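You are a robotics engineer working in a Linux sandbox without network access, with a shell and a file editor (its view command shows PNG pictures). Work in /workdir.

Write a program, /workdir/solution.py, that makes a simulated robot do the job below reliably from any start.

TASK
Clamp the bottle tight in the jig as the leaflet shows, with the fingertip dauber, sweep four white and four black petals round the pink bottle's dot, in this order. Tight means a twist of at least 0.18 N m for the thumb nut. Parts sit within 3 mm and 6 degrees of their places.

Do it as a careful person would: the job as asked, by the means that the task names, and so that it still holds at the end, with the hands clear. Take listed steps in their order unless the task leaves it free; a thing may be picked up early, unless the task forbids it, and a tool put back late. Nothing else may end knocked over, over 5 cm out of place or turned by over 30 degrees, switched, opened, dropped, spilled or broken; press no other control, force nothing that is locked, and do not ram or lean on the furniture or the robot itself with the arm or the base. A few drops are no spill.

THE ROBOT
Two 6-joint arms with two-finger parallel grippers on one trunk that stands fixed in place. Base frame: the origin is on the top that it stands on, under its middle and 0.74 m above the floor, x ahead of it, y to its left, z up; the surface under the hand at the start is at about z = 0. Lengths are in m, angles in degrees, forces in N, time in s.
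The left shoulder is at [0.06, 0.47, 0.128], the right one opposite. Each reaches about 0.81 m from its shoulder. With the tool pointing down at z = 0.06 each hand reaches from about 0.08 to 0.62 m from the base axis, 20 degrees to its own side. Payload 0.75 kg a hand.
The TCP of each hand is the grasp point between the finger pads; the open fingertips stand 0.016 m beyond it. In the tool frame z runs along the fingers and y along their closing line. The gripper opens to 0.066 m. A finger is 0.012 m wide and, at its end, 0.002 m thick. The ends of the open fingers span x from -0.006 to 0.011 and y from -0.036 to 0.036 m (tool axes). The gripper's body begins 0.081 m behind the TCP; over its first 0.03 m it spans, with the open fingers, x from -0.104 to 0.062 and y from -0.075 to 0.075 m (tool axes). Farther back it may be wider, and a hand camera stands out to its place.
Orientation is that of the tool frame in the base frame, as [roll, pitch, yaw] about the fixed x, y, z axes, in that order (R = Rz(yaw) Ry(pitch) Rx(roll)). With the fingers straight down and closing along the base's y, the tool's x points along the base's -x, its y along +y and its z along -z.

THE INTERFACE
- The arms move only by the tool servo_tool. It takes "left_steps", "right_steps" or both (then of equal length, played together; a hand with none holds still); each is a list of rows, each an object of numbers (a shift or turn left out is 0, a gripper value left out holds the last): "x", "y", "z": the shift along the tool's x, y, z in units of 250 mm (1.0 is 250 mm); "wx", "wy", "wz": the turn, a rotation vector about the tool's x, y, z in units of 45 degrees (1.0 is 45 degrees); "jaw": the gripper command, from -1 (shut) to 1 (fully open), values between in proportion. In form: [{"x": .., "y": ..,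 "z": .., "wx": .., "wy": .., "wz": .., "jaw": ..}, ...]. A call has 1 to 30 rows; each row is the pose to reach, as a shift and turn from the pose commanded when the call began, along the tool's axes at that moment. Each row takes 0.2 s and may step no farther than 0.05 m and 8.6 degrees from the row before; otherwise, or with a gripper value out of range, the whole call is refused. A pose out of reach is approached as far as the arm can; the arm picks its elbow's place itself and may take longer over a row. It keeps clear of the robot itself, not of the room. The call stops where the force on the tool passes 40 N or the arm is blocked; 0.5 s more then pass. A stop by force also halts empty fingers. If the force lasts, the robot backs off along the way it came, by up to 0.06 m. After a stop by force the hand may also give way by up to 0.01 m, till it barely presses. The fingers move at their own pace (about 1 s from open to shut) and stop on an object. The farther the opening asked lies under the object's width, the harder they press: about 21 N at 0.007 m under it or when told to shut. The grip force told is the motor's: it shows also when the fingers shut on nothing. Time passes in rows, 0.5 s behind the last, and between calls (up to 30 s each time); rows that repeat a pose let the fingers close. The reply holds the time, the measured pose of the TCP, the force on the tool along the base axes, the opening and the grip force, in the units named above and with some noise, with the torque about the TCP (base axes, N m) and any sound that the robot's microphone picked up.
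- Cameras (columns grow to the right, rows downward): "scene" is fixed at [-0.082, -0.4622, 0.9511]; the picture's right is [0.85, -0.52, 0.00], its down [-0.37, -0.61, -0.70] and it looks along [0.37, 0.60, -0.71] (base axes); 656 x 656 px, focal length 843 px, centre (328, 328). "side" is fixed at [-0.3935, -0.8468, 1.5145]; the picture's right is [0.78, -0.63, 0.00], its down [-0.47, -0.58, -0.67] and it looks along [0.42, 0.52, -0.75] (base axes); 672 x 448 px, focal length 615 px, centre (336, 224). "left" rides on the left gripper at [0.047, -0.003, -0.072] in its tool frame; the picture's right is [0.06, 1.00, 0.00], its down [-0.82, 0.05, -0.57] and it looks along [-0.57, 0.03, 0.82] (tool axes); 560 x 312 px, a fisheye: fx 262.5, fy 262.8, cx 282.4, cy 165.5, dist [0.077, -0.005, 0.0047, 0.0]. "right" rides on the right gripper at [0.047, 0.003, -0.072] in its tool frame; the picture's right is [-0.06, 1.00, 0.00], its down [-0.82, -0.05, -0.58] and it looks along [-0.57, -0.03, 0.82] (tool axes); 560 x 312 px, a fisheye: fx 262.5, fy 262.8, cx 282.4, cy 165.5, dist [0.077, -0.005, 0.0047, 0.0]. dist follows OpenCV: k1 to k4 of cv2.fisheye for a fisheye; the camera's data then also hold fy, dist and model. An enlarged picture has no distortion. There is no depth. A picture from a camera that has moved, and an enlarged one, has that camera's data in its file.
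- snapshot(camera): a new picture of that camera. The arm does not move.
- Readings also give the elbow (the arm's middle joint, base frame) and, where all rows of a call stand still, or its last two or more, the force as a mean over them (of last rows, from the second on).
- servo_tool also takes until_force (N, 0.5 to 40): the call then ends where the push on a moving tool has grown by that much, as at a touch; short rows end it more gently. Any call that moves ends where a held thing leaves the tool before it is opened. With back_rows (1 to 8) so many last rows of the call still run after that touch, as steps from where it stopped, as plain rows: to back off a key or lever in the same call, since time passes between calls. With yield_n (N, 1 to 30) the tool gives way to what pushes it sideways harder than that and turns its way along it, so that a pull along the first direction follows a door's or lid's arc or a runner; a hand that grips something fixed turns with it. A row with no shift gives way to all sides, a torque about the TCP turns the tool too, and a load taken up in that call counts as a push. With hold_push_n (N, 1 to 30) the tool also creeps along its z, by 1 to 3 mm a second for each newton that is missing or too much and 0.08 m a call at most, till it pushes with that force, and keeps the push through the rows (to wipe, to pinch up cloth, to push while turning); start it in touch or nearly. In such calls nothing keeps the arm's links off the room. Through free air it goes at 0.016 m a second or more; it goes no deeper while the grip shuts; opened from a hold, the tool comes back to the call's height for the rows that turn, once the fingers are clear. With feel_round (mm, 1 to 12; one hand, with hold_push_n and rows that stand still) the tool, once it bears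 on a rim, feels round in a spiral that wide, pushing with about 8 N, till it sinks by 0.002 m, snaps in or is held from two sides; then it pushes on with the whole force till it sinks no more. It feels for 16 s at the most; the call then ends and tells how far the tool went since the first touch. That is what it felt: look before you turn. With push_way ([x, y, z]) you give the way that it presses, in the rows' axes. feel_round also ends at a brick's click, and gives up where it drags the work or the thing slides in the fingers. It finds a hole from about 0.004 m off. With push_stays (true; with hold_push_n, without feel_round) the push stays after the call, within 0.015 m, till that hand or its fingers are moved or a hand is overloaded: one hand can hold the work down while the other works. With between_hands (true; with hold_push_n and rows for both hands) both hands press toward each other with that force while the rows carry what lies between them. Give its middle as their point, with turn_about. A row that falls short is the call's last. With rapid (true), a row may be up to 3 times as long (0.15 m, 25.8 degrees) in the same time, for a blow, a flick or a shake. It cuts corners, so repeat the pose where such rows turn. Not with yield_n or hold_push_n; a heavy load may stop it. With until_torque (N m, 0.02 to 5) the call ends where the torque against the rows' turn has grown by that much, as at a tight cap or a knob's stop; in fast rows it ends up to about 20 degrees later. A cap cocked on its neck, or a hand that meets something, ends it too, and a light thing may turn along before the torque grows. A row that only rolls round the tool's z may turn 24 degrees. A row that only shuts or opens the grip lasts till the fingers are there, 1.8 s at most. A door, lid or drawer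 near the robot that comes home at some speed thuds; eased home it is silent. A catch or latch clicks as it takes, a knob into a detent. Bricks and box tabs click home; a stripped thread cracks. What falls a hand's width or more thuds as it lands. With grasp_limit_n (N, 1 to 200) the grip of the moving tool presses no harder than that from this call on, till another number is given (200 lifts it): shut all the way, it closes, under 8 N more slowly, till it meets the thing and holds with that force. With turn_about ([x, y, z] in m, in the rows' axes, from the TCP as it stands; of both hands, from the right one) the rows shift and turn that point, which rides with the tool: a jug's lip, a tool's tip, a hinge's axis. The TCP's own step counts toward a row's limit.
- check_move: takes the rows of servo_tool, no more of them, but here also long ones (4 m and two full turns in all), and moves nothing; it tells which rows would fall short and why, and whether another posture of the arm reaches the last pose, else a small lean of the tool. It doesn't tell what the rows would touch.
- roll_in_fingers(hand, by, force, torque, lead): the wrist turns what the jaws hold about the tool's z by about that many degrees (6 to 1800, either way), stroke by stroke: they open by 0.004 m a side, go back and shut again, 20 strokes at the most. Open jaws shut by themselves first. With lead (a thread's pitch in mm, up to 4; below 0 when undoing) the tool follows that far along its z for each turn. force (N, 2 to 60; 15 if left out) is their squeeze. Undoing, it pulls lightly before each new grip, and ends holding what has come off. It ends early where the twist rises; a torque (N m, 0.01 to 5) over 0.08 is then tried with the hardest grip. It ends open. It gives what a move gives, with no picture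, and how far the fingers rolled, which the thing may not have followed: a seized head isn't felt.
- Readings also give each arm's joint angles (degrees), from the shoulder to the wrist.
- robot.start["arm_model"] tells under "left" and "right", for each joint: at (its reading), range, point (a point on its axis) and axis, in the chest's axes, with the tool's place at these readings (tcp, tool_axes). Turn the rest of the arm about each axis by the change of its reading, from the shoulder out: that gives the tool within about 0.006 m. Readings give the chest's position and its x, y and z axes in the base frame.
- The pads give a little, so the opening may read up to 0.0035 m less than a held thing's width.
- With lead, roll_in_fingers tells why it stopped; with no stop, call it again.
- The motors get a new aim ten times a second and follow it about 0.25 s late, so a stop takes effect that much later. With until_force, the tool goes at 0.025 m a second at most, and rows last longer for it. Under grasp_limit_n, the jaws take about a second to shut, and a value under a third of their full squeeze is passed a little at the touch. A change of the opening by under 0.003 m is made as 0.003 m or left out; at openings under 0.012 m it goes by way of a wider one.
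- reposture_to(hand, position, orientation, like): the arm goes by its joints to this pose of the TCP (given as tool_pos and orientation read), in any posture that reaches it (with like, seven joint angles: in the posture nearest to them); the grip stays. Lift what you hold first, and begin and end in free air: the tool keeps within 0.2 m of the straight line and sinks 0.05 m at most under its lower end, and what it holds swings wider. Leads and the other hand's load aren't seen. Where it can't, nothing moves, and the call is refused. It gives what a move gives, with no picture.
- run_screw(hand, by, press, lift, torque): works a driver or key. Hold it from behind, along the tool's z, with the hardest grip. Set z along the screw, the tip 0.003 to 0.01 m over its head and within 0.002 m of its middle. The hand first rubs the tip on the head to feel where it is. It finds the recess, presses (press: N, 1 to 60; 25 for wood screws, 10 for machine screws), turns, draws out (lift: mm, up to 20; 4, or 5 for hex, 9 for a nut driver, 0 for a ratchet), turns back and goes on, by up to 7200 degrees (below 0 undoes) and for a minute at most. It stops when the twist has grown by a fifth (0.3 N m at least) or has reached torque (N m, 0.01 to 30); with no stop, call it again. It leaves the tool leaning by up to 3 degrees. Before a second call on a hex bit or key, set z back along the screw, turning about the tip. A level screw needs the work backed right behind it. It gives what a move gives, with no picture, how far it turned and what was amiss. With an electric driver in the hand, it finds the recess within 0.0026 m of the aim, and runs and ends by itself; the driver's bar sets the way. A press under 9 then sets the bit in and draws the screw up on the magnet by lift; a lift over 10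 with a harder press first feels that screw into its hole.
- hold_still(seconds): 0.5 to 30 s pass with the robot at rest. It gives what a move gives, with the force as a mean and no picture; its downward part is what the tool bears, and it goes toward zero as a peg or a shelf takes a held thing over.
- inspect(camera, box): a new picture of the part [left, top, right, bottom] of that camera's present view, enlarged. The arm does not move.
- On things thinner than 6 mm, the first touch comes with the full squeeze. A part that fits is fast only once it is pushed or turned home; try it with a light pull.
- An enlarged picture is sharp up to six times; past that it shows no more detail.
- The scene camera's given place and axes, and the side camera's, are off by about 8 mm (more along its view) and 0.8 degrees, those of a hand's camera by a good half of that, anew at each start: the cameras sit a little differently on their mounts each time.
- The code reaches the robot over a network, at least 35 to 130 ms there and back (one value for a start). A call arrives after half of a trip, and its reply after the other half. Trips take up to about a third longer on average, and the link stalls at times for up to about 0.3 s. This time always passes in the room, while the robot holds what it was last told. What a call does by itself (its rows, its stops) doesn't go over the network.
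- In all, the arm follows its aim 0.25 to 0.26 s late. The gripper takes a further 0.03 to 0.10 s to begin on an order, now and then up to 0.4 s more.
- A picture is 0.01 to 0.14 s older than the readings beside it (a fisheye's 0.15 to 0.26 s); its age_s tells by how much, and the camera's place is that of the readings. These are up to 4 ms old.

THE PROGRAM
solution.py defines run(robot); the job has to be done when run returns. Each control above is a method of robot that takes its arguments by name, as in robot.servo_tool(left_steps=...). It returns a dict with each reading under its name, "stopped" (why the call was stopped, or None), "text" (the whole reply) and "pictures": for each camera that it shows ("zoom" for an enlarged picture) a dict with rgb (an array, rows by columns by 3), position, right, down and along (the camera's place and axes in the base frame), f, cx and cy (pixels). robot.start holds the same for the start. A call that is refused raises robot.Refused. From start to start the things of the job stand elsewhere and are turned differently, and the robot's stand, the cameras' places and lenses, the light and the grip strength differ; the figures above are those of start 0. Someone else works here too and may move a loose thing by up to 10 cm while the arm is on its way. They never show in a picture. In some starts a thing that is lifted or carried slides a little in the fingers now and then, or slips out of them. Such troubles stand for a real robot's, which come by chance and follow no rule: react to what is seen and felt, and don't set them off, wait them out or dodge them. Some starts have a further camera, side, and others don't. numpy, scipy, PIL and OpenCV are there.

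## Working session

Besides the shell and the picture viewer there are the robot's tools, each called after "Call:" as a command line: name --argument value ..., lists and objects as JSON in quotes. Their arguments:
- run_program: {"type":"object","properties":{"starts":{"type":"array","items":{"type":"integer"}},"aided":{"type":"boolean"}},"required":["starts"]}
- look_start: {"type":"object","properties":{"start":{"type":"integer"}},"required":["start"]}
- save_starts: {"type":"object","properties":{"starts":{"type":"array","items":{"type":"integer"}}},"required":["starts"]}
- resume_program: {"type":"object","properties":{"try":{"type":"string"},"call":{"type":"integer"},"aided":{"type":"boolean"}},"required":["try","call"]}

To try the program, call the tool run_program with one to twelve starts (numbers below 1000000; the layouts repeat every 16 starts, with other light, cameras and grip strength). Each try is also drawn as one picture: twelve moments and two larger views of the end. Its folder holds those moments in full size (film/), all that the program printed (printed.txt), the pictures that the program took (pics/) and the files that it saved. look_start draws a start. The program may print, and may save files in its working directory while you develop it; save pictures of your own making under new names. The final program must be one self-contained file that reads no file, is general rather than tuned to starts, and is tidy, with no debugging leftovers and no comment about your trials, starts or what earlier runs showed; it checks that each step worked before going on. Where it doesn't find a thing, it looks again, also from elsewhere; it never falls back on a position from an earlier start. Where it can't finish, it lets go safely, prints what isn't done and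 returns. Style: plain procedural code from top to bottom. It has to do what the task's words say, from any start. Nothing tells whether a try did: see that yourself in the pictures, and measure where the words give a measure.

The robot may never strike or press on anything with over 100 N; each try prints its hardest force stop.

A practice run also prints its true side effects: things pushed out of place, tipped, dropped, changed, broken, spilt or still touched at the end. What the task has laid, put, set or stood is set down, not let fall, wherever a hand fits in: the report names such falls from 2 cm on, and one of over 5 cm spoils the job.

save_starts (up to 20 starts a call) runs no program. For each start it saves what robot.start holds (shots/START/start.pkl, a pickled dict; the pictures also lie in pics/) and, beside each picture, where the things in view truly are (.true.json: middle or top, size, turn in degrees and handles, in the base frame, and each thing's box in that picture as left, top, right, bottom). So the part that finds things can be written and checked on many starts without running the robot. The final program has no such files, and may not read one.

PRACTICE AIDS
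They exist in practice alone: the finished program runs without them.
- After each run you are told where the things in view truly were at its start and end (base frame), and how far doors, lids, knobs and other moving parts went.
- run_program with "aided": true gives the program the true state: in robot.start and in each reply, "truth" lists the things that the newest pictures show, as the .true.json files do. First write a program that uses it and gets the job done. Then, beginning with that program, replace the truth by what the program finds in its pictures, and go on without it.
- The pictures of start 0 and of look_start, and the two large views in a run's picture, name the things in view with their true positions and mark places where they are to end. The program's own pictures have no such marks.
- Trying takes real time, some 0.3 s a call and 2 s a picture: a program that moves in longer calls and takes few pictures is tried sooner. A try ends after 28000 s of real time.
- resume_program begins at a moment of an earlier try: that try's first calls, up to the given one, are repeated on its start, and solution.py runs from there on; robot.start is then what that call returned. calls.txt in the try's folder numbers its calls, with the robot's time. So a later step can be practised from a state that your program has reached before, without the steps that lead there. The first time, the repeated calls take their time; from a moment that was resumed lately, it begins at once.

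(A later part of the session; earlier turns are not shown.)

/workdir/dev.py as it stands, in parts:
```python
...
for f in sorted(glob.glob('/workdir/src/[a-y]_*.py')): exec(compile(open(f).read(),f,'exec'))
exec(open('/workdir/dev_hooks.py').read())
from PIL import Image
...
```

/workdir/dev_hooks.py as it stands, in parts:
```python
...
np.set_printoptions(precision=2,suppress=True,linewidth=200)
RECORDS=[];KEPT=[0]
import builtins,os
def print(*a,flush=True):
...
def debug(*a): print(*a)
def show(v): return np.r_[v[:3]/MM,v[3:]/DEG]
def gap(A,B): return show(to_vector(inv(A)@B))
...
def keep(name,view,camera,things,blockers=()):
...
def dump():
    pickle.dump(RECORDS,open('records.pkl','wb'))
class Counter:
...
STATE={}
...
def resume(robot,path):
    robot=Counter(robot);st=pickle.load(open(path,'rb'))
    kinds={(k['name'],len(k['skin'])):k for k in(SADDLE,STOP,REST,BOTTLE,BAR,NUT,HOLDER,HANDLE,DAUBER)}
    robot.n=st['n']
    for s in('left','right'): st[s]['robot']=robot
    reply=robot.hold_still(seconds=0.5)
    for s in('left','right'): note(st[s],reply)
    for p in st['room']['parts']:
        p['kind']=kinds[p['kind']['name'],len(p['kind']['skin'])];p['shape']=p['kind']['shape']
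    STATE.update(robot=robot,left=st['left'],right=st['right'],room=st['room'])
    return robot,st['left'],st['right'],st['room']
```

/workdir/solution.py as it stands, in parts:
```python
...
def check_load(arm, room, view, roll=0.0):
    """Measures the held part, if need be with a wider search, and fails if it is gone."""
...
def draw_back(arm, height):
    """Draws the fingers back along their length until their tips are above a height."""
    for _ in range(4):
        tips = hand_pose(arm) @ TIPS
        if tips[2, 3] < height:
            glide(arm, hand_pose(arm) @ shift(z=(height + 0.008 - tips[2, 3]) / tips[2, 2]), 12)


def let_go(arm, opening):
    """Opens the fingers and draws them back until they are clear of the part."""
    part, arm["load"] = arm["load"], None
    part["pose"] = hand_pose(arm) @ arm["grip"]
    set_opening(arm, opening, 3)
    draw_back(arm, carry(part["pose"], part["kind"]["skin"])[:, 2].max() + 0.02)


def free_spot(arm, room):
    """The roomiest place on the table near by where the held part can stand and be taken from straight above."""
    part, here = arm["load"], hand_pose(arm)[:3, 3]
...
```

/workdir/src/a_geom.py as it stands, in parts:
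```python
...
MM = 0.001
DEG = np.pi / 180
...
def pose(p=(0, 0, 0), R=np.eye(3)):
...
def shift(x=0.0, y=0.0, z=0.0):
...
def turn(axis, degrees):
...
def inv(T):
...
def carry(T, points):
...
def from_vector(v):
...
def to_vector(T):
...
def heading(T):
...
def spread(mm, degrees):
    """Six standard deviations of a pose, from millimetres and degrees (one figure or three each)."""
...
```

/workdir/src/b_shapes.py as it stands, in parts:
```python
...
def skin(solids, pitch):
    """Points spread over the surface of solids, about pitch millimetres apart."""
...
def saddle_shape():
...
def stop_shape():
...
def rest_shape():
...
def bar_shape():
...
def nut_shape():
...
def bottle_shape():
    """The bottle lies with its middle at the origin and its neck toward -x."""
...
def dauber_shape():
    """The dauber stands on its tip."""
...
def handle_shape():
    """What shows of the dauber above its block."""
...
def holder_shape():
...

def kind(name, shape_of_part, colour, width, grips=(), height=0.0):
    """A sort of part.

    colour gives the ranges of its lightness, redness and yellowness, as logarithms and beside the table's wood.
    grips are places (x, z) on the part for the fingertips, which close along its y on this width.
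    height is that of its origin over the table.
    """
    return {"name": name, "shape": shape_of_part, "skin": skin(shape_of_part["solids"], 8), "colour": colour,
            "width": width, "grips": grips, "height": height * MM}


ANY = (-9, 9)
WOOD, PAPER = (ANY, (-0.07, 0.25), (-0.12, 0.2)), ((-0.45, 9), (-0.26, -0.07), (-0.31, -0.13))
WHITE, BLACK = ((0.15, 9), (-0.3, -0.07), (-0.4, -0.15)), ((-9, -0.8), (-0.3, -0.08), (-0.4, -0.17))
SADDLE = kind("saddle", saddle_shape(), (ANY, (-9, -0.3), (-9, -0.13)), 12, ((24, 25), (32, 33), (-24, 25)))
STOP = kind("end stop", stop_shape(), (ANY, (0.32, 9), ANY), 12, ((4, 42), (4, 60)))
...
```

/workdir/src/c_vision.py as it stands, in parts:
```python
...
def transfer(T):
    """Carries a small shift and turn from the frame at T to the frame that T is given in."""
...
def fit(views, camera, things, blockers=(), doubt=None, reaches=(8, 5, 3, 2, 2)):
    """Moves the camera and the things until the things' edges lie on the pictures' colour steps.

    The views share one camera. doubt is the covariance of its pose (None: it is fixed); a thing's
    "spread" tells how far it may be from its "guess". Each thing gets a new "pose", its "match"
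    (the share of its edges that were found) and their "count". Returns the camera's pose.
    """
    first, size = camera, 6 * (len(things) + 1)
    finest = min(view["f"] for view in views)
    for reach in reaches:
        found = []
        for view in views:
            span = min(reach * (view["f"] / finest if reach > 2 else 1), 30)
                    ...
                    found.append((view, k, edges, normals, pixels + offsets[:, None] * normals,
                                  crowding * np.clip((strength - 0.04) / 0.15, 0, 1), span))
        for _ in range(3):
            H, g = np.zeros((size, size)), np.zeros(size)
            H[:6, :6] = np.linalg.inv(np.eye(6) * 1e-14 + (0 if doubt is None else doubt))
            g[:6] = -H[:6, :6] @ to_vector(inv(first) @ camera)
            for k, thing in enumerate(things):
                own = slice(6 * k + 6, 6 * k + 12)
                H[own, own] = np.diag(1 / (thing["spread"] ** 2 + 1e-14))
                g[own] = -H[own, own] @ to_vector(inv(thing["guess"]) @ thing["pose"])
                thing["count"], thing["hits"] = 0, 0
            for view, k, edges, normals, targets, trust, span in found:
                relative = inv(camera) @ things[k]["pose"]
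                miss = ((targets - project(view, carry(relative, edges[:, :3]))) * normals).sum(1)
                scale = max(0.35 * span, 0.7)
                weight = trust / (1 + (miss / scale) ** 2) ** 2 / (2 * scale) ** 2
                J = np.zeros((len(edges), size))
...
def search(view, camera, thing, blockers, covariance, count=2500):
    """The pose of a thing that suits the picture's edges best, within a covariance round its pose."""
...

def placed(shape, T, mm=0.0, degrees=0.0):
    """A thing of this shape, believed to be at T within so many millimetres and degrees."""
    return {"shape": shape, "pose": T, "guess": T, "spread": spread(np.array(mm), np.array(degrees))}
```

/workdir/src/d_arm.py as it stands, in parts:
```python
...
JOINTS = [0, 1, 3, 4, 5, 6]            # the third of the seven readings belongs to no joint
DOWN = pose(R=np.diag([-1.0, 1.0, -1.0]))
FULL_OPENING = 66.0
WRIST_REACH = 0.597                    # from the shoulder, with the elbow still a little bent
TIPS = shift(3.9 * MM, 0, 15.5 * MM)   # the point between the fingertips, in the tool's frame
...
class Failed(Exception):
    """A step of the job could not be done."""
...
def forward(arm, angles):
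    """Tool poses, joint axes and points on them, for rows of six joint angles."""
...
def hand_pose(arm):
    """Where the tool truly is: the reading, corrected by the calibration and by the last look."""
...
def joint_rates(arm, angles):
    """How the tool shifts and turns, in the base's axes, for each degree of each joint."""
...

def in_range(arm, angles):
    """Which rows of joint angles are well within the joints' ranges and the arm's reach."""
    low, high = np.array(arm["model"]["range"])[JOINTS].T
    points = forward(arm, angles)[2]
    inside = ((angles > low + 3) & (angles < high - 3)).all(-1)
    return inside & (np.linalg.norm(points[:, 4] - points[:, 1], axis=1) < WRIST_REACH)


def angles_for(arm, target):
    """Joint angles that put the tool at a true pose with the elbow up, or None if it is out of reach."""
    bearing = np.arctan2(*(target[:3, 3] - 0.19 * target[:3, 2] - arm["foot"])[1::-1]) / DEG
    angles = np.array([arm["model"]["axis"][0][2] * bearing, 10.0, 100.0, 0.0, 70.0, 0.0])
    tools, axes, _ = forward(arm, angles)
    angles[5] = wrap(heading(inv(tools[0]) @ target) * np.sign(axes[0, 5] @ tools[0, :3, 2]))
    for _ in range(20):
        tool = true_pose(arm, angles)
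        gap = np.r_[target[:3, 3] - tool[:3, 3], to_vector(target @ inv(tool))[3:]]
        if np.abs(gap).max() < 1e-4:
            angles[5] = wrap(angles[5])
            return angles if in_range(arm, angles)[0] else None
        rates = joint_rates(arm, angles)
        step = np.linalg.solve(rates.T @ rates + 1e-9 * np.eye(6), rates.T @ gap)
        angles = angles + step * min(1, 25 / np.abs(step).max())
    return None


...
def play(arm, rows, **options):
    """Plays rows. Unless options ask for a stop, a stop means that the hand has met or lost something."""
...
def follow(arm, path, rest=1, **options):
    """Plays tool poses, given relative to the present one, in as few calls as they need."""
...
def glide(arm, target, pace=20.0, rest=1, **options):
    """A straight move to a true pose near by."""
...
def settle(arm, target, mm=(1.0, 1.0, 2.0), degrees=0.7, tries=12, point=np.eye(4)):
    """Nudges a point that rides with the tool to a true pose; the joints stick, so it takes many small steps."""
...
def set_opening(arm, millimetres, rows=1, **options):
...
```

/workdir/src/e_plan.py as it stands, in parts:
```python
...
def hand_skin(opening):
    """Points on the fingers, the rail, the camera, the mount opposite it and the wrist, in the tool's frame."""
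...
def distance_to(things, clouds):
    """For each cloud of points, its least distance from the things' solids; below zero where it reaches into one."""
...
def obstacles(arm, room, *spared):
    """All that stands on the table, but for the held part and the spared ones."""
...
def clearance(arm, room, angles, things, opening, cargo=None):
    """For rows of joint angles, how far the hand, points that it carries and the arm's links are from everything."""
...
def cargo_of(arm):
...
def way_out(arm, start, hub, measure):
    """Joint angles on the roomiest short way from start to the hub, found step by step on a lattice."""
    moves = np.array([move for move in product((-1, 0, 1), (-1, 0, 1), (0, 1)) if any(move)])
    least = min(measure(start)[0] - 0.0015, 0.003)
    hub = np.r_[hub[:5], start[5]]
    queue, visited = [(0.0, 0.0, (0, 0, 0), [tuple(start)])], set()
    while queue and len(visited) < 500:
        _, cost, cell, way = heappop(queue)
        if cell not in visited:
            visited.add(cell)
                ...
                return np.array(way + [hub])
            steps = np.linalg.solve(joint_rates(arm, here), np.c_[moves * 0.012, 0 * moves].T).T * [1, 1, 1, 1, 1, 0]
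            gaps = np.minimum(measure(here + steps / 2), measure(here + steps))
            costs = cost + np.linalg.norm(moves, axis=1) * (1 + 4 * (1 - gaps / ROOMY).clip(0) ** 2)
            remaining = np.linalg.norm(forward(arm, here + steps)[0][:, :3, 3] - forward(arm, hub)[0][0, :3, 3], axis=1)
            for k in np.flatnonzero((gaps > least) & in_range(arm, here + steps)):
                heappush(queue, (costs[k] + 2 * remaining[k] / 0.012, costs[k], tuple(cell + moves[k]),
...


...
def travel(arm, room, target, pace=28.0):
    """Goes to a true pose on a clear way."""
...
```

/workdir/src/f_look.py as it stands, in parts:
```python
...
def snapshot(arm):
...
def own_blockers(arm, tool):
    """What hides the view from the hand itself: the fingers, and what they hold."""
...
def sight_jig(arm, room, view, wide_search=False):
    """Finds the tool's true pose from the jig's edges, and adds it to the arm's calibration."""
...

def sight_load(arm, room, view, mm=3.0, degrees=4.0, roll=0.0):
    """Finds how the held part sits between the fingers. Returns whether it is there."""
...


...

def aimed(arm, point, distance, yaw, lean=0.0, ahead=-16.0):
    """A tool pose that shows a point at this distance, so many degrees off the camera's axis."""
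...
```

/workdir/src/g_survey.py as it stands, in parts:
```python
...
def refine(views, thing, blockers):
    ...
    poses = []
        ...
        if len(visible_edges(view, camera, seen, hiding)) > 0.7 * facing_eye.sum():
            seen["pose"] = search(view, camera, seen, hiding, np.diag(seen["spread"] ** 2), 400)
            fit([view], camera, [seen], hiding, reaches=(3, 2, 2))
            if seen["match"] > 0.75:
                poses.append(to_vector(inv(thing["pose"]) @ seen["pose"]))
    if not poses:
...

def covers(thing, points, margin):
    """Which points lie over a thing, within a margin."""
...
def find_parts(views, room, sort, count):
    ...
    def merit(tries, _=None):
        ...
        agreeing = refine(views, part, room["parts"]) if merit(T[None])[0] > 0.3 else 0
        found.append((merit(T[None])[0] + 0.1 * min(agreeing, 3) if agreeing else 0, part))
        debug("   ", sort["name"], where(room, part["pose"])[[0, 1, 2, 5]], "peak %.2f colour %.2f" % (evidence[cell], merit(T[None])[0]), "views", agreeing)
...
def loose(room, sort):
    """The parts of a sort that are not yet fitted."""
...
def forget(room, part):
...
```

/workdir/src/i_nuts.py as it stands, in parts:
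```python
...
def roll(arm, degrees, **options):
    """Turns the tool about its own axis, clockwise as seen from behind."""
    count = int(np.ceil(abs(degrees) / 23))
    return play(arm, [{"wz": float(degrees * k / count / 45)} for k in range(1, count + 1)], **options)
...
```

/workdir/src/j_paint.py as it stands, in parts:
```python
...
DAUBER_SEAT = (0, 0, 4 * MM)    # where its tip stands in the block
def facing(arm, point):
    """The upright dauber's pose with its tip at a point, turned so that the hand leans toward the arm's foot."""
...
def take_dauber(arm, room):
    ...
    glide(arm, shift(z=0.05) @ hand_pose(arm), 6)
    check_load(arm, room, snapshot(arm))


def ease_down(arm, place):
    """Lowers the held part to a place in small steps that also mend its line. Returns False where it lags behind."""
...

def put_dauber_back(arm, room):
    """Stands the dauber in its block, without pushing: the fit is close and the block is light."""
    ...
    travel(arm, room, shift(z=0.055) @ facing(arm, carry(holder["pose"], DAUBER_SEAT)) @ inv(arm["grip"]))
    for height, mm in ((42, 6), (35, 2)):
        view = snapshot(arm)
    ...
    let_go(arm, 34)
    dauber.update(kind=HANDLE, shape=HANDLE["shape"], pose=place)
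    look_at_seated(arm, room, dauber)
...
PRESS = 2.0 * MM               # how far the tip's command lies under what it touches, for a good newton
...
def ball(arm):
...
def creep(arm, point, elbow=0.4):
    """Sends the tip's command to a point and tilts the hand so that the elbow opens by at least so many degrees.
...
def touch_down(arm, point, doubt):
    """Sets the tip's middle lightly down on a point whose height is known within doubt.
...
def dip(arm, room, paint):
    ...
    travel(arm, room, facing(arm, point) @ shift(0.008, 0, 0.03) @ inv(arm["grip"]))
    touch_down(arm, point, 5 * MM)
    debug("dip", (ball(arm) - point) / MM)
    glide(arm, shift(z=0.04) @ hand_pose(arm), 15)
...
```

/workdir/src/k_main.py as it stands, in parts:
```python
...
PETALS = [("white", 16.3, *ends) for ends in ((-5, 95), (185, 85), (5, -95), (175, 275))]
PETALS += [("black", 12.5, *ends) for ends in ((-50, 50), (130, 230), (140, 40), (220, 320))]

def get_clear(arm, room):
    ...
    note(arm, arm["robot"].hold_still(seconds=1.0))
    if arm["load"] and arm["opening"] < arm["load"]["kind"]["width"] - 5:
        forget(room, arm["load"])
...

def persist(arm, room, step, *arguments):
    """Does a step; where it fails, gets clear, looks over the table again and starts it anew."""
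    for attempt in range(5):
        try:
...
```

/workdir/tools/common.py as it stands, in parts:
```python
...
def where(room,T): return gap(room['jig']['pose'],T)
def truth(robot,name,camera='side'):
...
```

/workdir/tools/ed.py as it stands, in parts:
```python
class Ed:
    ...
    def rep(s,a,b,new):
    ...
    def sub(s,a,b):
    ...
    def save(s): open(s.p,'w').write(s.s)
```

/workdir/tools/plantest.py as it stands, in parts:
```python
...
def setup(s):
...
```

```bash
cd /workdir; cp -r src /tmp/src_036; cat > /tmp/e1.py <<'EOF'
exec(open('/workdir/tools/ed.py').read())
e=Ed('b_shapes.py')
e.rep('def kind(name','ANY = ','''def kind(name, shape_of_part, colour, grips=(), height=0.0):
    """A sort of part.

    colour gives the ranges of its lightness, redness and yellowness, as logarithms and beside the table's wood.
    A grip is a place (x, z) on the part for the fingertips, the turn of their closing line from the
    part's y, and the width that they close on. height is that of the part's origin over the table.
    """
    return {"name": name, "shape": shape_of_part, "skin": skin(shape_of_part["solids"], 8), "colour": colour,
            "grips": grips, "height": height * MM}


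''')
e.rep('SADDLE = kind','','''SADDLE = kind("saddle", saddle_shape(), (ANY, (-9, -0.3), (-9, -0.13)), ((24, 25, 0, 12), (32, 33, 0, 12), (-24, 25, 0, 12)))
STOP = kind("end stop", stop_shape(), (ANY, (0.32, 9), ANY), ((4, 42, 0, 12), (4, 60, 0, 12)))
REST = kind("neck rest", rest_shape(), ((-9, -0.25), (-0.08, 0.22), (-0.24, 0.12)),
            ((0, 26, 0, 20), (34, 60, 0, 20), (34, 60, 90, 28), (34, 60, -90, 28)))
BOTTLE = kind("bottle", bottle_shape(), ((-0.4, 9), (-0.13, 0.1), (-9, -0.29)), height=40)
BAR = kind("clamp bar", bar_shape(), (ANY, (-0.2, 0.2), (0.22, 9)), [(x, z, 0, 20) for x in (10, -10) for z in (5, 8)])
NUT = kind("thumb nut", nut_shape(), ((-9, -0.2), (-0.27, -0.07), (-0.4, -0.14)), ((1, 6, 0, 28),))
HANDLE = kind("dauber", handle_shape(), (ANY, (-9, -0.22), (-0.08, 9)), height=4)
DAUBER = kind("dauber", dauber_shape(), HANDLE["colour"], height=4)
HOLDER = kind("dauber's block", holder_shape(), WOOD)
''')

e=Ed('c_vision.py')
e.sub('''The views share one camera. doubt is the covariance of its pose (None: it is fixed); a thing's
    "spread" tells how far it may be from its "guess". Each thing gets a new "pose", its "match"''','''The views share one camera. doubt is the covariance of its pose (None: it is fixed); a thing's
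    "doubt" tells how far it may be from its "guess". Each thing gets a new "pose", its "match"''')
e.sub('np.diag(1 / (thing["spread"] ** 2 + 1e-14))','np.linalg.inv(np.eye(6) * 1e-14 + thing["doubt"])')
e.rep('def placed(','','''def placed(shape, T, mm=0.0, degrees=0.0, pivot=np.eye(4)):
    """A thing of this shape, believed to be at T within so many millimetres and degrees, in the axes of its pivot."""
    A = transfer(pivot)
    return {"shape": shape, "pose": T, "guess": T, "doubt": A @ np.diag(spread(np.array(mm), np.array(degrees)) ** 2) @ A.T}


def locate(view, camera, thing, blockers, count):
    """Searches a picture for a thing within its doubt, with so many tries, and fits it. Returns its match."""
    thing["pose"] = search(view, camera, thing, blockers, thing["doubt"], count)
    fit([view], camera, [thing], blockers, reaches=(4, 3, 2, 2))
    return thing["match"] if thing["count"] > 20 else 0.0
''')

e=Ed('d_arm.py')
e.rep('def in_range(','def angles_for','''def overreach(arm, angles):
    """For rows of joint angles, how far they are beyond a safe range (degrees) or reach (mm); below zero within both."""
    low, high = np.array(arm["model"]["range"])[JOINTS].T
    points = forward(arm, angles)[2]
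    beyond = np.maximum(low + 3 - angles, angles - high + 3).max(-1)
    return np.maximum(beyond, (np.linalg.norm(points[:, 4] - points[:, 1], axis=1) - WRIST_REACH) / MM)


''')
e.sub('angles if in_range(arm, angles)[0] else None','angles if overreach(arm, angles)[0] < 0 else None')

e=Ed('e_plan.py')
e.sub('''            for k in np.flatnonzero((gaps > least) & in_range(arm, here + steps)):''','''            for k in np.flatnonzero((gaps > least) & (overreach(arm, here + steps) < max(overreach(arm, here)[0], 0))):''')
e.sub('''            steps = np.linalg.solve(joint_rates(arm, here), np.c_[moves * 0.012, 0 * moves].T).T * [1, 1, 1, 1, 1, 0]
''','''            steps = np.linalg.solve(joint_rates(arm, here), np.c_[moves * 0.012, 0 * moves].T).T * [1, 1, 1, 1, 1, 0]
            steps *= np.minimum(1, 10 / np.abs(steps).max(1, keepdims=True))
''')

e=Ed('f_look.py')
e.rep('def sight_load(','def aimed','''def sight_load(arm, room, view):
    """Finds how the held part sits between the fingers, in which it may have slid and swivelled."""
    blockers = own_blockers(arm, np.eye(4))[:1] + [placed(thing["shape"], inv(hand_pose(arm)) @ thing["pose"])
                                                   for thing in obstacles(arm, room)]
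    best, grip = 0.0, None
    for mm, degrees, count in (((2.5, 0.7, 2.5), (1.5, 5, 1.5), 800), ((6, 1.5, 6), (10, 20, 4), 4000)):
        if best < 0.85 and arm["opening"] > EMPTY:
            load = placed(arm["load"]["shape"], arm["grip"], mm, degrees, inv(arm["grip"]) @ TIPS)
            match = locate(view, arm["mount"], load, blockers, count)
            debug("load match %.2f of %d" % (load["match"], load["count"]), gap(TIPS, load["pose"] @ inv(arm["grip"]) @ TIPS))
            keep("load", view, arm["mount"], [load], blockers)
            if match > best + 0.05:
                best, grip = match, load["pose"]
    if best < 0.6:
        raise Failed("the %s has slipped in the fingers" % arm["load"]["kind"]["name"])
    arm["grip"] = grip


def sight_part(arm, room, part, view, mm=6.0, degrees=5.0, tilt=0.7, rise=3.0):
    """Finds a standing part near where it was last seen. Returns whether it is there."""
    tool = hand_pose(arm)
    blockers = own_blockers(arm, tool) + obstacles(arm, room, part)
    seen = placed(part["shape"], part["pose"], (mm, mm, rise), (tilt, tilt, degrees))
    there = locate(view, tool @ arm["mount"], seen, blockers, 1200 if mm < 10 else 4000) > 0.65
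    debug(part["kind"]["name"], "match %.2f of %d" % (seen["match"], seen["count"]), gap(part["pose"], seen["pose"]))
    keep("part", view, tool @ arm["mount"], [seen], blockers)
    if there:
        part["pose"] = seen["pose"]
    return there


''')
e=Ed('d_arm.py')
e.sub('FULL_OPENING = 66.0\n','FULL_OPENING, EMPTY = 66.0, 6.0        # millimetres; fingers that shut further than EMPTY hold nothing\n')

e=Ed('g_survey.py')
e.sub('''            seen["pose"] = search(view, camera, seen, hiding, np.diag(seen["spread"] ** 2), 400)
            fit([view], camera, [seen], hiding, reaches=(3, 2, 2))
            if seen["match"] > 0.75:
''','''            if locate(view, camera, seen, hiding, 400) > 0.75:
''')
e.sub('''found.append((merit(T[None])[0] + 0.1 * min(agreeing, 3) if agreeing else 0, part))''','''found.append((merit(T[None])[0] + (0.1 * min(agreeing, 3) if agreeing else -0.18), part))''')

e=Ed('i_nuts.py')
e.sub('count = int(np.ceil(abs(degrees) / 23))','count = int(abs(degrees) / 23) + 1')
EOF
python3 /tmp/e1.py
cat > src/h_handle.py <<'EOF'

# ---------------------------------------------------------------- taking a part

RESTAGING = 15      # what it costs, in a grasp's plan, to set a part down once more
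HOPELESS = 90       # the cost from which on a grasp is not tried
SPARE = 12          # how much wider than a part the fingers open, in millimetres


def grip_pose(x, z, pitch, tips=TIPS, across=0):
    """The tool in the frame of a part that it holds; unless it is turned across, its camera is on the part's +x side."""
    return shift(x * MM, 0, z * MM) @ turn("z", 180 + across) @ turn("y", pitch) @ DOWN @ inv(tips)


def crampedness(arm, room, things, tool, opening):
    """A cost for working at a tool pose: it grows as room runs out there, just above it and on the way in."""
    way = [angles_for(arm, T) for T in (tool, shift(z=0.025) @ tool, tool @ shift(z=-0.04))]
    if any(angles is None for angles in way):
        return np.inf
    room_left, wrist = clearance(arm, room, np.array(way), things, opening).min() / MM, abs(way[0][5])
    return 3 * max(10 - room_left, 0) + 10 * max(3 - room_left, 0) + wrist / 100 + max(wrist - 155, 0) / 2


def yaws_of(part):
    return range(0, 360, 30) if part["kind"] is NUT else (0, 180)


def best_turn(arm, room, part, place, grip, opening):
    """The cost of putting a part in its place with this grip, and the turn of the part that keeps it lowest."""
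    things = obstacles(arm, room, part)
    return min((crampedness(arm, room, things, place @ turn("z", yaw) @ grip, opening), yaw) for yaw in yaws_of(part))


def plan_grasp(arm, room, part, place):
    """Chooses how to take a part so that there is room for the hand here and, if possible, at its place.

    Turns the part's frame to suit. Returns the plan's cost, the part, the grip and the width that it closes on.
    """
    grips, things = part["kind"]["grips"], obstacles(arm, room, part)
    rolls = (0,) if part["pose"][2, 3] > 2 * MM else (0, 8, -8, 15, -15, 22, -22, 28, -28)
    choices = sorted((k * 1.5 + abs(pitch) * 0.2 + abs(roll) * 0.6, k, pitch, roll)
                     for k, pitch, roll in product(range(len(grips)), (0, 10, -10, 20, -20, 30, -30), rolls))
    best, put_costs = (HOPELESS, 0, None, 0), {}
    for cost, k, pitch, roll in choices:
        if cost > best[0]:
            break
        x, z, across, width = grips[k]
        grip = grip_pose(x, z, pitch, across=across) @ TIPS @ turn("x", roll) @ inv(TIPS)
        if not roll and (k, pitch) not in put_costs:
            put_costs[k, pitch] = min(best_turn(arm, room, part, place, grip, width + SPARE)[0], 2 * RESTAGING)
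        cost += RESTAGING if roll else put_costs[k, pitch]
        for yaw in yaws_of(part) if cost < best[0] else ():
            total = cost + crampedness(arm, room, things, part["pose"] @ turn("z", yaw) @ grip, width + SPARE)
            if total < best[0]:
                best = total, yaw, grip, width
                chosen = k, pitch, roll  # debug
    cost, yaw, grip, width = best
    debug("grasp", where(room, part["pose"])[[0, 1, 5]], "%.1f" % cost, yaw, chosen if cost < HOPELESS else None)
    part["pose"] = part["pose"] @ turn("z", yaw)
    return cost, part, grip, width


def come_to_part(arm, room, parts, place):
    """Brings the open hand over the handiest of these parts. Returns the part, the grip and the width that it closes on."""
    for _ in range(3):
        cost, part, grip, width = min((plan_grasp(arm, room, part, place) for part in parts), key=lambda plan: plan[0])
        if cost >= HOPELESS:
            raise Failed("there is no room to take the " + part["kind"]["name"])
        set_opening(arm, width + SPARE, 4)
        travel(arm, room, part["pose"] @ grip @ shift(z=-0.06))
        view = snapshot(arm)
        if sight_part(arm, room, part, view):
            return part, grip, width
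        if not sight_part(arm, room, part, view, 18, 25):
            break
    forget(room, part)
    raise Failed("the %s is not where it was" % part["kind"]["name"])


def rise_clear(arm, room):
    """Raises the hand until it, or what it holds, is clear of everything."""
    for _ in range(8):
        points = carry(hand_pose(arm), cargo_of(arm) if arm["load"] else hand_skin(round(arm["opening"])))
        if points[:, 2].min() > (0.02 if arm["load"] else 0.11) and distance_to(obstacles(arm, room), points[None])[0] > 0.006:
            return
        glide(arm, shift(z=0.02) @ hand_pose(arm), 8, rest=0)
        if arm["load"]:
            sight_load(arm, room, snapshot(arm))


def take(arm, room, parts, place):
    """Takes up the handiest of these parts, and measures how it sits in the fingers."""
    part, grip, width = come_to_part(arm, room, parts, place)
    name = part["kind"]["name"]
    settle(arm, part["pose"] @ grip @ shift(z=-0.06), (2, 1.5, 5), 1.0)
    glide(arm, part["pose"] @ grip @ shift(z=-0.012), 10)
    if not sight_part(arm, room, part, snapshot(arm), 2, 2):
        raise Failed("the %s is not where it was" % name)
    settle(arm, part["pose"] @ grip @ shift(z=-0.012), (2, 1.5, 5), 1.0)
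    glide(arm, part["pose"] @ grip, 10)
    settle(arm, part["pose"] @ grip, (1.0, 1.0, 1.5), 1.0)
    debug("settled", gap(part["pose"] @ grip, hand_pose(arm)))
    if np.linalg.norm(to_vector(inv(part["pose"] @ grip) @ hand_pose(arm))[:3]) > 5 * MM:
        raise Failed("the hand does not get to the " + name)
    arm["grip"] = inv(hand_pose(arm)) @ part["pose"]
    set_opening(arm, 0, 3)
    debug("closed", arm["opening"], arm["reply"][arm["side"] + "_grip_force"])
    if not width - 5 < arm["opening"] < width + 6:
        raise Failed("the fingers missed the " + name)
    arm["load"] = part
    sight_load(arm, room, snapshot(arm))
    glide(arm, shift(z=0.03) @ hand_pose(arm), 8)
    sight_load(arm, room, snapshot(arm))
    rise_clear(arm, room)


# ---------------------------------------------------------------- setting a part down

def off_place(arm, place):
    """How far the held part is from a place, in that place's axes."""
    return to_vector(inv(place) @ hand_pose(arm) @ arm["grip"])


def ease_down(arm, place, mouth):
    """Lowers the held part to a place in small steps that also mend its line, until it sinks no more.

    Its slot or stud begins mouth millimetres above the place; on the rim there, the part circles a little.
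    """
    lowest, idle, play_in_slot = np.inf, 0.0, spread(1.2, 1.0)
    for count in range(150):
        off = off_place(arm, place)
        if off[2] < lowest - 0.4 * MM:
            lowest, idle = off[2], 0.0
        if idle > (3 if off[2] < 2 * MM else 7) * MM:
            break
        if off[2] < (mouth - 3) * MM:
            stray = off - off.clip(-play_in_slot, play_in_slot)
            down = 2.0 * MM if np.abs(stray[:2]).max() < 0.7 * MM else 0.7 * MM
        else:
            circling = 1.0 * MM if idle > 2.5 * MM and off[2] < (mouth + 2.5) * MM else 0.0
            stray = off - circling * np.r_[np.cos(count), np.sin(count), 0, 0, 0, 0]
            down = 1.5 * MM if np.abs(off[:2]).max() < 0.5 * MM and not circling else 0.4 * MM
        idle += down
        aim = off - stray * [0.5, 0.5, 0, 0.6, 0.6, 0.6] - [0, 0, down, 0, 0, 0]
        glide(arm, place @ from_vector(aim) @ inv(arm["grip"]), rest=0)
        TRACE.append(show(off))  # debug
    debug("eased", count, show(off))


def push_down(arm, force, rows):
    play(arm, [{}] * rows, hold_push_n=force, push_way=(-hand_pose(arm)[2, :3]).tolist())


def draw_back(arm, height):
    """Draws the fingers back along their length until their tips are above a height."""
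    for _ in range(4):
        tips = hand_pose(arm) @ TIPS
        if tips[2, 3] < height:
            glide(arm, hand_pose(arm) @ shift(z=(height + 0.008 - tips[2, 3]) / tips[2, 2]), 12)


def let_go(arm, spare=SPARE + 1):
    """Opens the fingers and draws them back until they are clear of the part."""
    part, arm["load"] = arm["load"], None
    part["pose"] = hand_pose(arm) @ arm["grip"]
    set_opening(arm, arm["opening"] + spare, 3)
    draw_back(arm, carry(part["pose"], part["kind"]["skin"])[:, 2].max() + 0.02)


def free_spot(arm, room):
    """The roomiest place on the table near by where the held part can stand and be taken from straight above."""
    part, here = arm["load"], hand_pose(arm)[:3, 3]
    things, opening = obstacles(arm, room), round(arm["opening"]) + 30
    spots = np.array([pose(arm["foot"]) @ turn("z", bearing) @ shift(radius) @ turn("z", yaw) for bearing, radius, yaw
                      in product(range(-85, 10, 6), np.arange(0.22, 0.37, 0.02), range(0, 360, 45))])
    clouds = [np.concatenate([carry(spot, part["kind"]["skin"]), carry(spot @ inv(arm["grip"]), hand_skin(opening)[::4])])
              for spot in spots]
    merits = distance_to(things + room["walls"], np.array(clouds)) - 0.03 * np.linalg.norm(spots[:, :3, 3] - here, axis=1)
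    upright = grip_pose(*part["kind"]["grips"][0][:2], 0)
    return min(spots[np.argsort(-merits)[:40]], key=lambda spot: sum(
        crampedness(arm, room, things, spot @ grip, opening) for grip in (inv(arm["grip"]), upright)))


def set_aside(arm, room):
    """Stands the held part on a free spot of the table."""
    part, spot = arm["load"], free_spot(arm, room)
    debug("set aside at", where(room, spot))
    travel(arm, room, shift(z=0.03) @ spot @ inv(arm["grip"]))
    for height in (0.02, 0.006):
        sight_load(arm, room, snapshot(arm))
        settle(arm, shift(z=height) @ spot, (4, 4, 2), 1.0, point=arm["grip"])
    push_down(arm, 3, 8)
    debug("down", show(off_place(arm, spot)))
    let_go(arm)
    part["pose"] = shift(*part["pose"][:2, 3]) @ turn("z", heading(part["pose"]))


def fetch(arm, room, sort, place):
    """Takes a part of a sort with a grip that suits its place, if need be by way of a free spot.

    Returns the part's turn at that place.
    """
    parts = loose(room, sort)
    for _ in range(3):
        if not arm["load"]:
            take(arm, room, parts, place)
        parts = [arm["load"]]
        cost, yaw = best_turn(arm, room, arm["load"], place, inv(arm["grip"]), arm["opening"] + SPARE)
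        debug("fetched", cost, arm["grip"][:3, 2], arm["grip"][:3, 3] / MM)
        if cost < 2 * RESTAGING and abs(arm["grip"][1, 2]) < np.sin(7 * DEG):
            return turn("z", yaw)
        set_aside(arm, room)
    raise Failed("the hand gets no good hold of the " + sort["name"])


# ---------------------------------------------------------------- putting a part into the jig

def look_at_both(arm, room):
    """Measures the held part and the jig in one picture."""
    view = snapshot(arm)
    sight_load(arm, room, view)
    sight_jig(arm, room, view)
    keep("both", view, hand_pose(arm) @ arm["mount"], [room["jig"]], own_blockers(arm, hand_pose(arm)) + [p for p in room["parts"] if p is not arm["load"]])


def look_at_seated(arm, room, part):
    """Measures a part that the hand has let go of, if need be from higher up."""
    for mm in (2, 4, 8):
        view = snapshot(arm)
        sight_jig(arm, room, view)
        if sight_part(arm, room, part, view, mm, mm, mm / 2):
            return
        glide(arm, shift(z=0.02) @ hand_pose(arm))
    forget(room, part)
    raise Failed("the %s is not seen in its place" % part["kind"]["name"])


def is_seated(off):
    """Whether a part that is so far off its place sits in it; the limits leave a margin for what the camera may be off."""
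    return np.linalg.norm(off[:2]) < 2.5 * MM and off[2] < 3 * MM and np.linalg.norm(off[3:]) < 5 * DEG


def put_in(arm, room, place, mouth):
    """Lowers the held part into its place in the jig, whose slot or stud begins mouth millimetres higher.

    Where the part sticks, it is lifted off and lined up again.
    """
    part = arm["load"]
    travel(arm, room, shift(z=(mouth + 22) * MM) @ place @ inv(arm["grip"]))
    for _ in range(4):
        look_at_both(arm, room)
        settle(arm, shift(z=(mouth + 7) * MM) @ place, point=arm["grip"])
        look_at_both(arm, room)
        ease_down(arm, place, mouth)
        if 2 * MM < off_place(arm, place)[2] < (mouth - 3) * MM:
            push_down(arm, 6, 5)
            debug("pushed", show(off_place(arm, place)))
        look_at_both(arm, room)
        debug("seen", show(off_place(arm, place)))
        if is_seated(off_place(arm, place)):
            let_go(arm)
            part["pose"] = place
            return
        glide(arm, shift(z=(mouth + 18) * MM - off_place(arm, place)[2]) @ hand_pose(arm), 5)
    raise Failed("the %s does not go into its place" % part["kind"]["name"])


def fit_part(arm, room, sort, seat, mouth):
    """Puts a part of a sort on its seat in the jig, unless it is there already, and sees that it sits. Returns the part."""
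    place = room["jig"]["pose"] @ pose(np.array(seat) * MM)
    part = min(loose(room, sort), key=lambda part: np.linalg.norm(part["pose"][:2, 3] - place[:2, 3]))
    if not arm["load"] and np.linalg.norm(part["pose"][:2, 3] - place[:2, 3]) < 0.015:
        grip = grip_pose(*sort["grips"][0][:2], 0)
        part["pose"] = place = place @ turn("z", best_turn(arm, room, part, place, grip, arm["opening"])[1])
        travel(arm, room, place @ grip @ shift(z=-0.07))
        look_at_seated(arm, room, part)
    if arm["load"] or not is_seated(to_vector(inv(place) @ part["pose"])):
        place = place @ fetch(arm, room, sort, place)
        part = arm["load"]
        part["pose"] = place      # should it leave the fingers, it is first looked for there
        put_in(arm, room, place, mouth)
        look_at_seated(arm, room, part)
    debug("SEATED", sort["name"], gap(place, part["pose"]))
    if not is_seated(to_vector(inv(place) @ part["pose"])):
        raise Failed("the %s does not sit right" % sort["name"])
    part["fitted"] = True
    return part


# ---------------------------------------------------------------- the bottle

CORNER = shift(8.5 * MM, 0, 15 * MM)   # the fingertips' corner, about which the pinched bottle swivels
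NECK_PINCH = -28.0
AXIS = 72.5                            # the height of the bottle's axis in the jig
REBOUND = 3.5 * MM                     # how far the bottle goes back after a pull toward its neck


def laid(jig, tilt):
    """The bottle's pose when it lies on the far saddle with its neck raised by so many degrees."""
    forward_by = 0.6 * max(tilt - 7, 0)
    return (jig["pose"] @ shift(0, (forward_by - 111) * MM, (AXIS + tilt / 15) * MM) @ turn("z", -90) @ turn("y", tilt)
            @ shift(-111 * MM))


def pinched_at(arm):
    """The place (x, z) of the fingertips' corner on the held bottle, in millimetres."""
    return (inv(arm["grip"]) @ CORNER)[[0, 2], 3] / MM


def pinch_neck(arm, bottle, grip):
    settle(arm, bottle["pose"] @ grip, (1.5, 1.0, 1.5), 1.0)
    set_opening(arm, 0, 3)
    debug("closed", arm["opening"])
    if not 36 < arm["opening"] < 56:
        raise Failed("the fingers missed the bottle's neck")
    arm["load"], arm["grip"] = bottle, inv(hand_pose(arm)) @ bottle["pose"]


def take_bottle(arm, room, bottle):
    """The body is wider than the grip: the leaning hand pinches the neck, whose end then bears on the palm."""
    grip = grip_pose(NECK_PINCH, 0, 45, CORNER)
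    set_opening(arm, FULL_OPENING, 4)
    travel(arm, room, shift(z=0.08) @ bottle["pose"] @ grip)
    for rise, mm in ((0.03, 6), (0.006, 3)):
        view = snapshot(arm)
        sight_jig(arm, room, view)
        if not sight_part(arm, room, bottle, view, mm, mm / 2):
            raise Failed("the bottle is not where it was")
        glide(arm, shift(z=rise) @ bottle["pose"] @ grip, 10)
    pinch_neck(arm, bottle, grip)
    arm["grip"] = inv(grip_pose(NECK_PINCH - 1.5, 0, 58, CORNER))
    glide(arm, shift(z=0.075) @ bottle["pose"] @ shift(0.008) @ grip, 6)
    debug("lifted", arm["opening"])
    glide(arm, shift(z=0.13) @ bottle["pose"] @ shift(0.008) @ grip, 8)
    sight_load(arm, room, snapshot(arm))
    debug("held", arm["opening"], pinched_at(arm))


def lay_bottle(arm, room):
    """Sets the bottle's base into the far saddle, then lowers its neck while the hand comes upright."""
    jig, bottle = room["jig"], arm["load"]
    bottle["pose"] = laid(jig, 0)      # should it leave the fingers, it is first looked for there
    glide(arm, shift(z=0.035) @ laid(jig, 20) @ inv(arm["grip"]), 12)
    look_at_both(arm, room)
    settle(arm, shift(z=0.012) @ laid(jig, 20), (2, 2, 3), 1.0, point=arm["grip"])
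    debug("over", show(off_place(arm, laid(jig, 20))), arm["opening"], pinched_at(arm))
    pinch, pitch = pinched_at(arm), np.arcsin(arm["grip"][2, 0]) / DEG
    path = [laid(jig, 20 - 11 * s ** 1.5) @ grip_pose(*pinch, pitch + (18 - pitch) * s, CORNER) for s in np.linspace(0, 1, 20)]
    follow(arm, inv(hand_pose(arm)) @ np.array([shift(z=0.008) @ path[0], shift(z=0.004) @ path[0]] + path))
    arm["grip"] = inv(grip_pose(*pinch, 18, CORNER))
    for tilt, ahead in ((7, 0), (3.5, 1.5), (0.8, 2)):
        look_at_both(arm, room)
        debug("low", tilt, show(off_place(arm, laid(jig, 0))), arm["opening"], pinched_at(arm))
        grip = grip_pose(*pinched_at(arm), 8 + tilt, CORNER)
        settle(arm, laid(jig, tilt) @ shift(-ahead * MM) @ grip @ CORNER, (1, 1, 2), 1.5, tries=8, point=CORNER)
        arm["grip"] = inv(grip)
    debug("down", show(off_place(arm, laid(jig, 0))), arm["opening"], arm["force"])
    push_down(arm, 3, 5)
    debug("pushed", show(off_place(arm, laid(jig, 0))), arm["opening"])
    let_go(arm, 15)
    bottle["pose"] = laid(jig, 0)


def sight_laid_bottle(arm, room, bottle):
    """Looks across the jig at the bottle, which may also lie aslant. Returns how far it is from its place."""
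    place = laid(room["jig"], 0)
    travel(arm, room, aimed(arm, carry(place, [-0.1, 0, 0]), 0.2, heading(room["jig"]["pose"]) + 180, 10))
    view = snapshot(arm)
    sight_jig(arm, room, view)
    bottle["pose"] = place
    if not (sight_part(arm, room, bottle, view, 5, 0.5, 0.3, 0.7) or sight_part(arm, room, bottle, view, 12, 4, 6, 12)):
        forget(room, bottle)
        raise Failed("the bottle is not seen in the jig")
    return to_vector(inv(place) @ bottle["pose"])


def centre_bottle(arm, room, bottle):
    """Slides the bottle along its saddles until it lies midway between the end stops."""
    place, grip, beyond = laid(room["jig"], 0), grip_pose(-50, 0, -8, CORNER), {True: REBOUND, False: 0.0}
    pulled = None
    for _ in range(6):
        off = sight_laid_bottle(arm, room, bottle)
        debug("bottle off", show(off), beyond);truth(arm["robot"], "pink")
        if abs(off[0]) < 1.6 * MM and is_seated(off):
            return
        if pulled is not None:
            beyond[pulled] = np.clip(beyond[pulled] + 0.7 * (off[0] if pulled else -off[0]), -MM, 6 * MM)
        pulled = bool(off[0] > 0)
        set_opening(arm, 58, 2)
        travel(arm, room, bottle["pose"] @ grip @ shift(z=-0.055))
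        sight_jig(arm, room, snapshot(arm))
        glide(arm, bottle["pose"] @ grip, 8)
        pinch_neck(arm, bottle, grip)
        goal = place @ shift(-beyond[True] if pulled else beyond[False]) @ inv(arm["grip"]) @ CORNER
        held = hand_pose(arm) @ CORNER
        settle(arm, pose(np.r_[goal[:2, 3], held[2, 3]], held[:3, :3]), (0.7, 2, 3), 3, tries=8, point=CORNER)
        if held[2, 3] - goal[2, 3] > 3 * MM:
            push_down(arm, 3, 12)
        debug("slid", show(off_place(arm, place)), arm["force"])
        let_go(arm, 15)
    raise Failed("the bottle does not lie midway between the end stops")


def fit_bottle(arm, room):
    """Lays the bottle into the saddles and the neck rest, unless it lies there already, and centres it."""
    bottle = loose(room, BOTTLE)[0]
    if not arm["load"] and not covers(room["jig"], bottle["pose"][:3, 3], 0):
        take_bottle(arm, room, bottle)
    if arm["load"]:
        lay_bottle(arm, room)
    centre_bottle(arm, room, bottle)
    bottle["fitted"] = True
EOF
cat > /tmp/e2.py <<'EOF'
exec(open('/workdir/tools/ed.py').read())
e=Ed('j_paint.py')
e.rep('def ease_down','def put_dauber_back','')
e.rep('''    for height, mm in ((42, 6), (35, 2)):''','    dauber.update(kind=HANDLE','''    for _ in range(4):
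        for height, mm in ((42, 6), (36, 2)):
            view = snapshot(arm)
            sight_load(arm, room, view)
            if not sight_part(arm, room, holder, view, mm, mm):
                raise Failed("the dauber's block is not where it was")
            place = facing(arm, carry(holder["pose"], DAUBER_SEAT))
            settle(arm, shift(z=height * MM) @ place, (0.8, 0.8, 2), 0.7, point=arm["grip"])
        ease_down(arm, place, 18)
        if off_place(arm, place)[2] < 6 * MM:
            break
        glide(arm, shift(z=0.045 - off_place(arm, place)[2]) @ hand_pose(arm), 6)
    else:
        raise Failed("the dauber does not go into its block")
    let_go(arm, 19)
''')
e.s=e.s.replace('check_load(','sight_load(');e.save()
e.sub('''    touch_down(arm, point, 5 * MM)
''','''    lead = touch_down(arm, point, 5 * MM)
    creep(arm, np.r_[point[:2], ball(arm)[2] - 1.7 * PRESS] + lead)
''')
e=Ed('k_main.py')
e.sub('("black", 12.5,','("black", 13.2,')
e.rep('    if arm["load"] and arm["opening"] <','def persist','''    if arm["opening"] < EMPTY:
        arm["load"] = None
    if arm["load"]:
        sight_load(arm, room, snapshot(arm))
    else:
        set_opening(arm, max(arm["opening"] + 10, 30), 3)
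        if hand_pose(arm)[2, 3] < 0.17:
            glide(arm, hand_pose(arm) @ shift(z=-0.03), 8)
    rise_clear(arm, room)


''')
e.sub('for attempt in range(5):','for attempt in range(6):')
EOF
python3 /tmp/e2.py
python3 - <<'EOF'
s=open('/workdir/dev_hooks.py').read()
s=s.replace("RECORDS=[];","TRACE=[];RECORDS=[];")
s=s.replace("    STATE.update(robot=robot,left=st['left']","    for t in [st['room']['jig']]: t.setdefault('doubt',np.zeros((6,6)))\n    STATE.update(robot=robot,left=st['left']")
s=s.replace("pickle.dump(RECORDS,open('records.pkl','wb'))","pickle.dump(RECORDS,open('records.pkl','wb'));np.savetxt('trace.txt',np.array(TRACE).reshape(-1,6),'%.2f')")
open('/workdir/dev_hooks.py','w').write(s)
EOF
cat > /tmp/t3.py <<'EOF'
exec(open('/workdir/tools/plantest.py').read())
import time
for s in range(16):
    arm,room=setup(s);room['racks']=room['fixtures'][1:]
    print('## layout',s)
    for sort,seat in ((SADDLE,(0,-105,6)),(SADDLE,(0,-15,6)),(STOP,(0,-154,6)),(STOP,(0,154,6)),(REST,(0,90,18)),(BOTTLE,None),(BAR,(0,90,92)),(NUT,(-36,90,113)),(NUT,(36,90,113))):
        try: parts=loose(room,sort)
        except Failed: print('missing',sort['name']);continue
        if sort is BOTTLE: parts[0]['pose']=laid(room['jig'],0);continue
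        place=room['jig']['pose']@pose(np.array(seat)*MM)
        lines=[];debug=lambda *a:lines.append(a)
        plans=[plan_grasp(arm,room,p,place) for p in parts];k=int(np.argmin([p[0] for p in plans]))
        if plans[k][0]>4 or sort is REST: print(sort['name'],*lines[k][1:])
        parts[k]['pose']=place;parts[k]['fitted']=True
EOF
python3 /tmp/t3.py 2>&1 | tr '\n' ';' | sed 's/## /\n/g; s/  */ /g'
```

```text
layout 0;saddle [224. 103. 96.] 21.8 0 (1, 0, -8);neck rest [-98. 200. -50.] 5.9 180 (1, 20, 0);clamp bar [ -72. 361. -112.] 32.4 0 (3, 10, -15);thumb nut [188. 471. 106.] 4.8 0 (0, 20, 0);
layout 1;neck rest [187. 450. 20.] 7.5 180 (3, 10, 0);clamp bar [-149. 244. -154.] 38.7 0 (1, 0, -22);thumb nut [72. 51. 10.] 7.7 0 (0, -30, 0);
layout 2;neck rest [-73. 266. 168.] 4.1 180 (2, 0, 0);clamp bar [113. 446. 66.] 10.7 0 (1, 10, 0);
layout 3;saddle [120. 452. 26.] 13.4 0 (2, 20, 0);neck rest [ 39. 326. 61.] 2.8 180 (1, 0, 0);clamp bar [ 16. 411. 176.] 7.4 0 (1, 0, 0);
layout 4;saddle [ 25. 437. 175.] 19.9 0 (0, 0, -8);neck rest [-76. 165. 57.] 3.2 180 (1, 0, 0);clamp bar [ -62. 406. -117.] 22.5 180 (1, 0, 8);thumb nut [-122. 246. 95.] 4.3 0 (0, 20, 0);
layout 5;saddle [165. 460. -36.] 22.4 0 (0, -20, 0);neck rest [ 8. 236. 161.] 2.2 0 (1, 0, 0);clamp bar [-43. 350. 7.] 7.3 180 (1, 0, 0);thumb nut [-41. 470. 114.] 4.7 0 (0, 20, 0);
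layout 6;saddle [ 160. 464. -170.] 30.5 0 (0, -30, -15);neck rest [-52. 340. 55.] 3.3 0 (1, 0, 0);clamp bar [ 50. 454. 8.] 29.1 180 (1, -10, -15);
layout 7;neck rest [-153. 237. -137.] 9.3 180 (2, 30, 0);clamp bar [227. 424. -88.] 9.0 180 (1, 10, 0);
layout 8;saddle [202. 445. -16.] 27.2 0 (0, -10, 8);neck rest [ 17. 275. 4.] 2.3 180 (1, 0, 0);clamp bar [ 15. 444. 37.] 16.4 180 (0, -20, 0);thumb nut [-197. 220. 101.] 4.1 0 (0, 20, 0);
layout 9;saddle [155. 225. 180.] 7.1 0 (1, 0, 0);neck rest [ 56. 282. 135.] 2.4 0 (1, 0, 0);clamp bar [-33. 438. 177.] 21.4 0 (1, 0, -8);
layout 10;saddle [-129. 222. 88.] 6.6 0 (0, 30, 0);neck rest [ 95. 446. 72.] 5.3 0 (0, 20, 0);clamp bar [180. 460. -41.] 21.1 0 (1, -30, 0);
layout 11;saddle [234. 444. -36.] 21.2 0 (0, 0, 8);neck rest [ 55. 204. 115.] 2.4 0 (1, 0, 0);clamp bar [-195. 115. 75.] 7.4 0 (1, 0, 0);
layout 12;saddle [148. 454. 154.] 19.5 0 (2, 20, 0);neck rest [ 76. 189. -22.] 2.1 180 (1, 0, 0);clamp bar [ 41. 425. -4.] 16.4 180 (1, 30, 0);
layout 13;neck rest [-47. 324. -13.] 2.1 180 (1, 0, 0);clamp bar [ -5. 427. 121.] 8.8 0 (1, 10, 0);
layout 14;saddle [ 99. 453. 85.] 14.3 0 (0, 20, 0);neck rest [ 54. 329. 27.] 2.4 180 (1, 0, 0);clamp bar [-128. 191. 4.] 12.7 180 (1, 20, 0);
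layout 15;neck rest [ 56. 305. 111.] 2.7 0 (1, 0, 0);clamp bar [ 7. 405. 15.] 7.3 180 (1, 0, 0);
```

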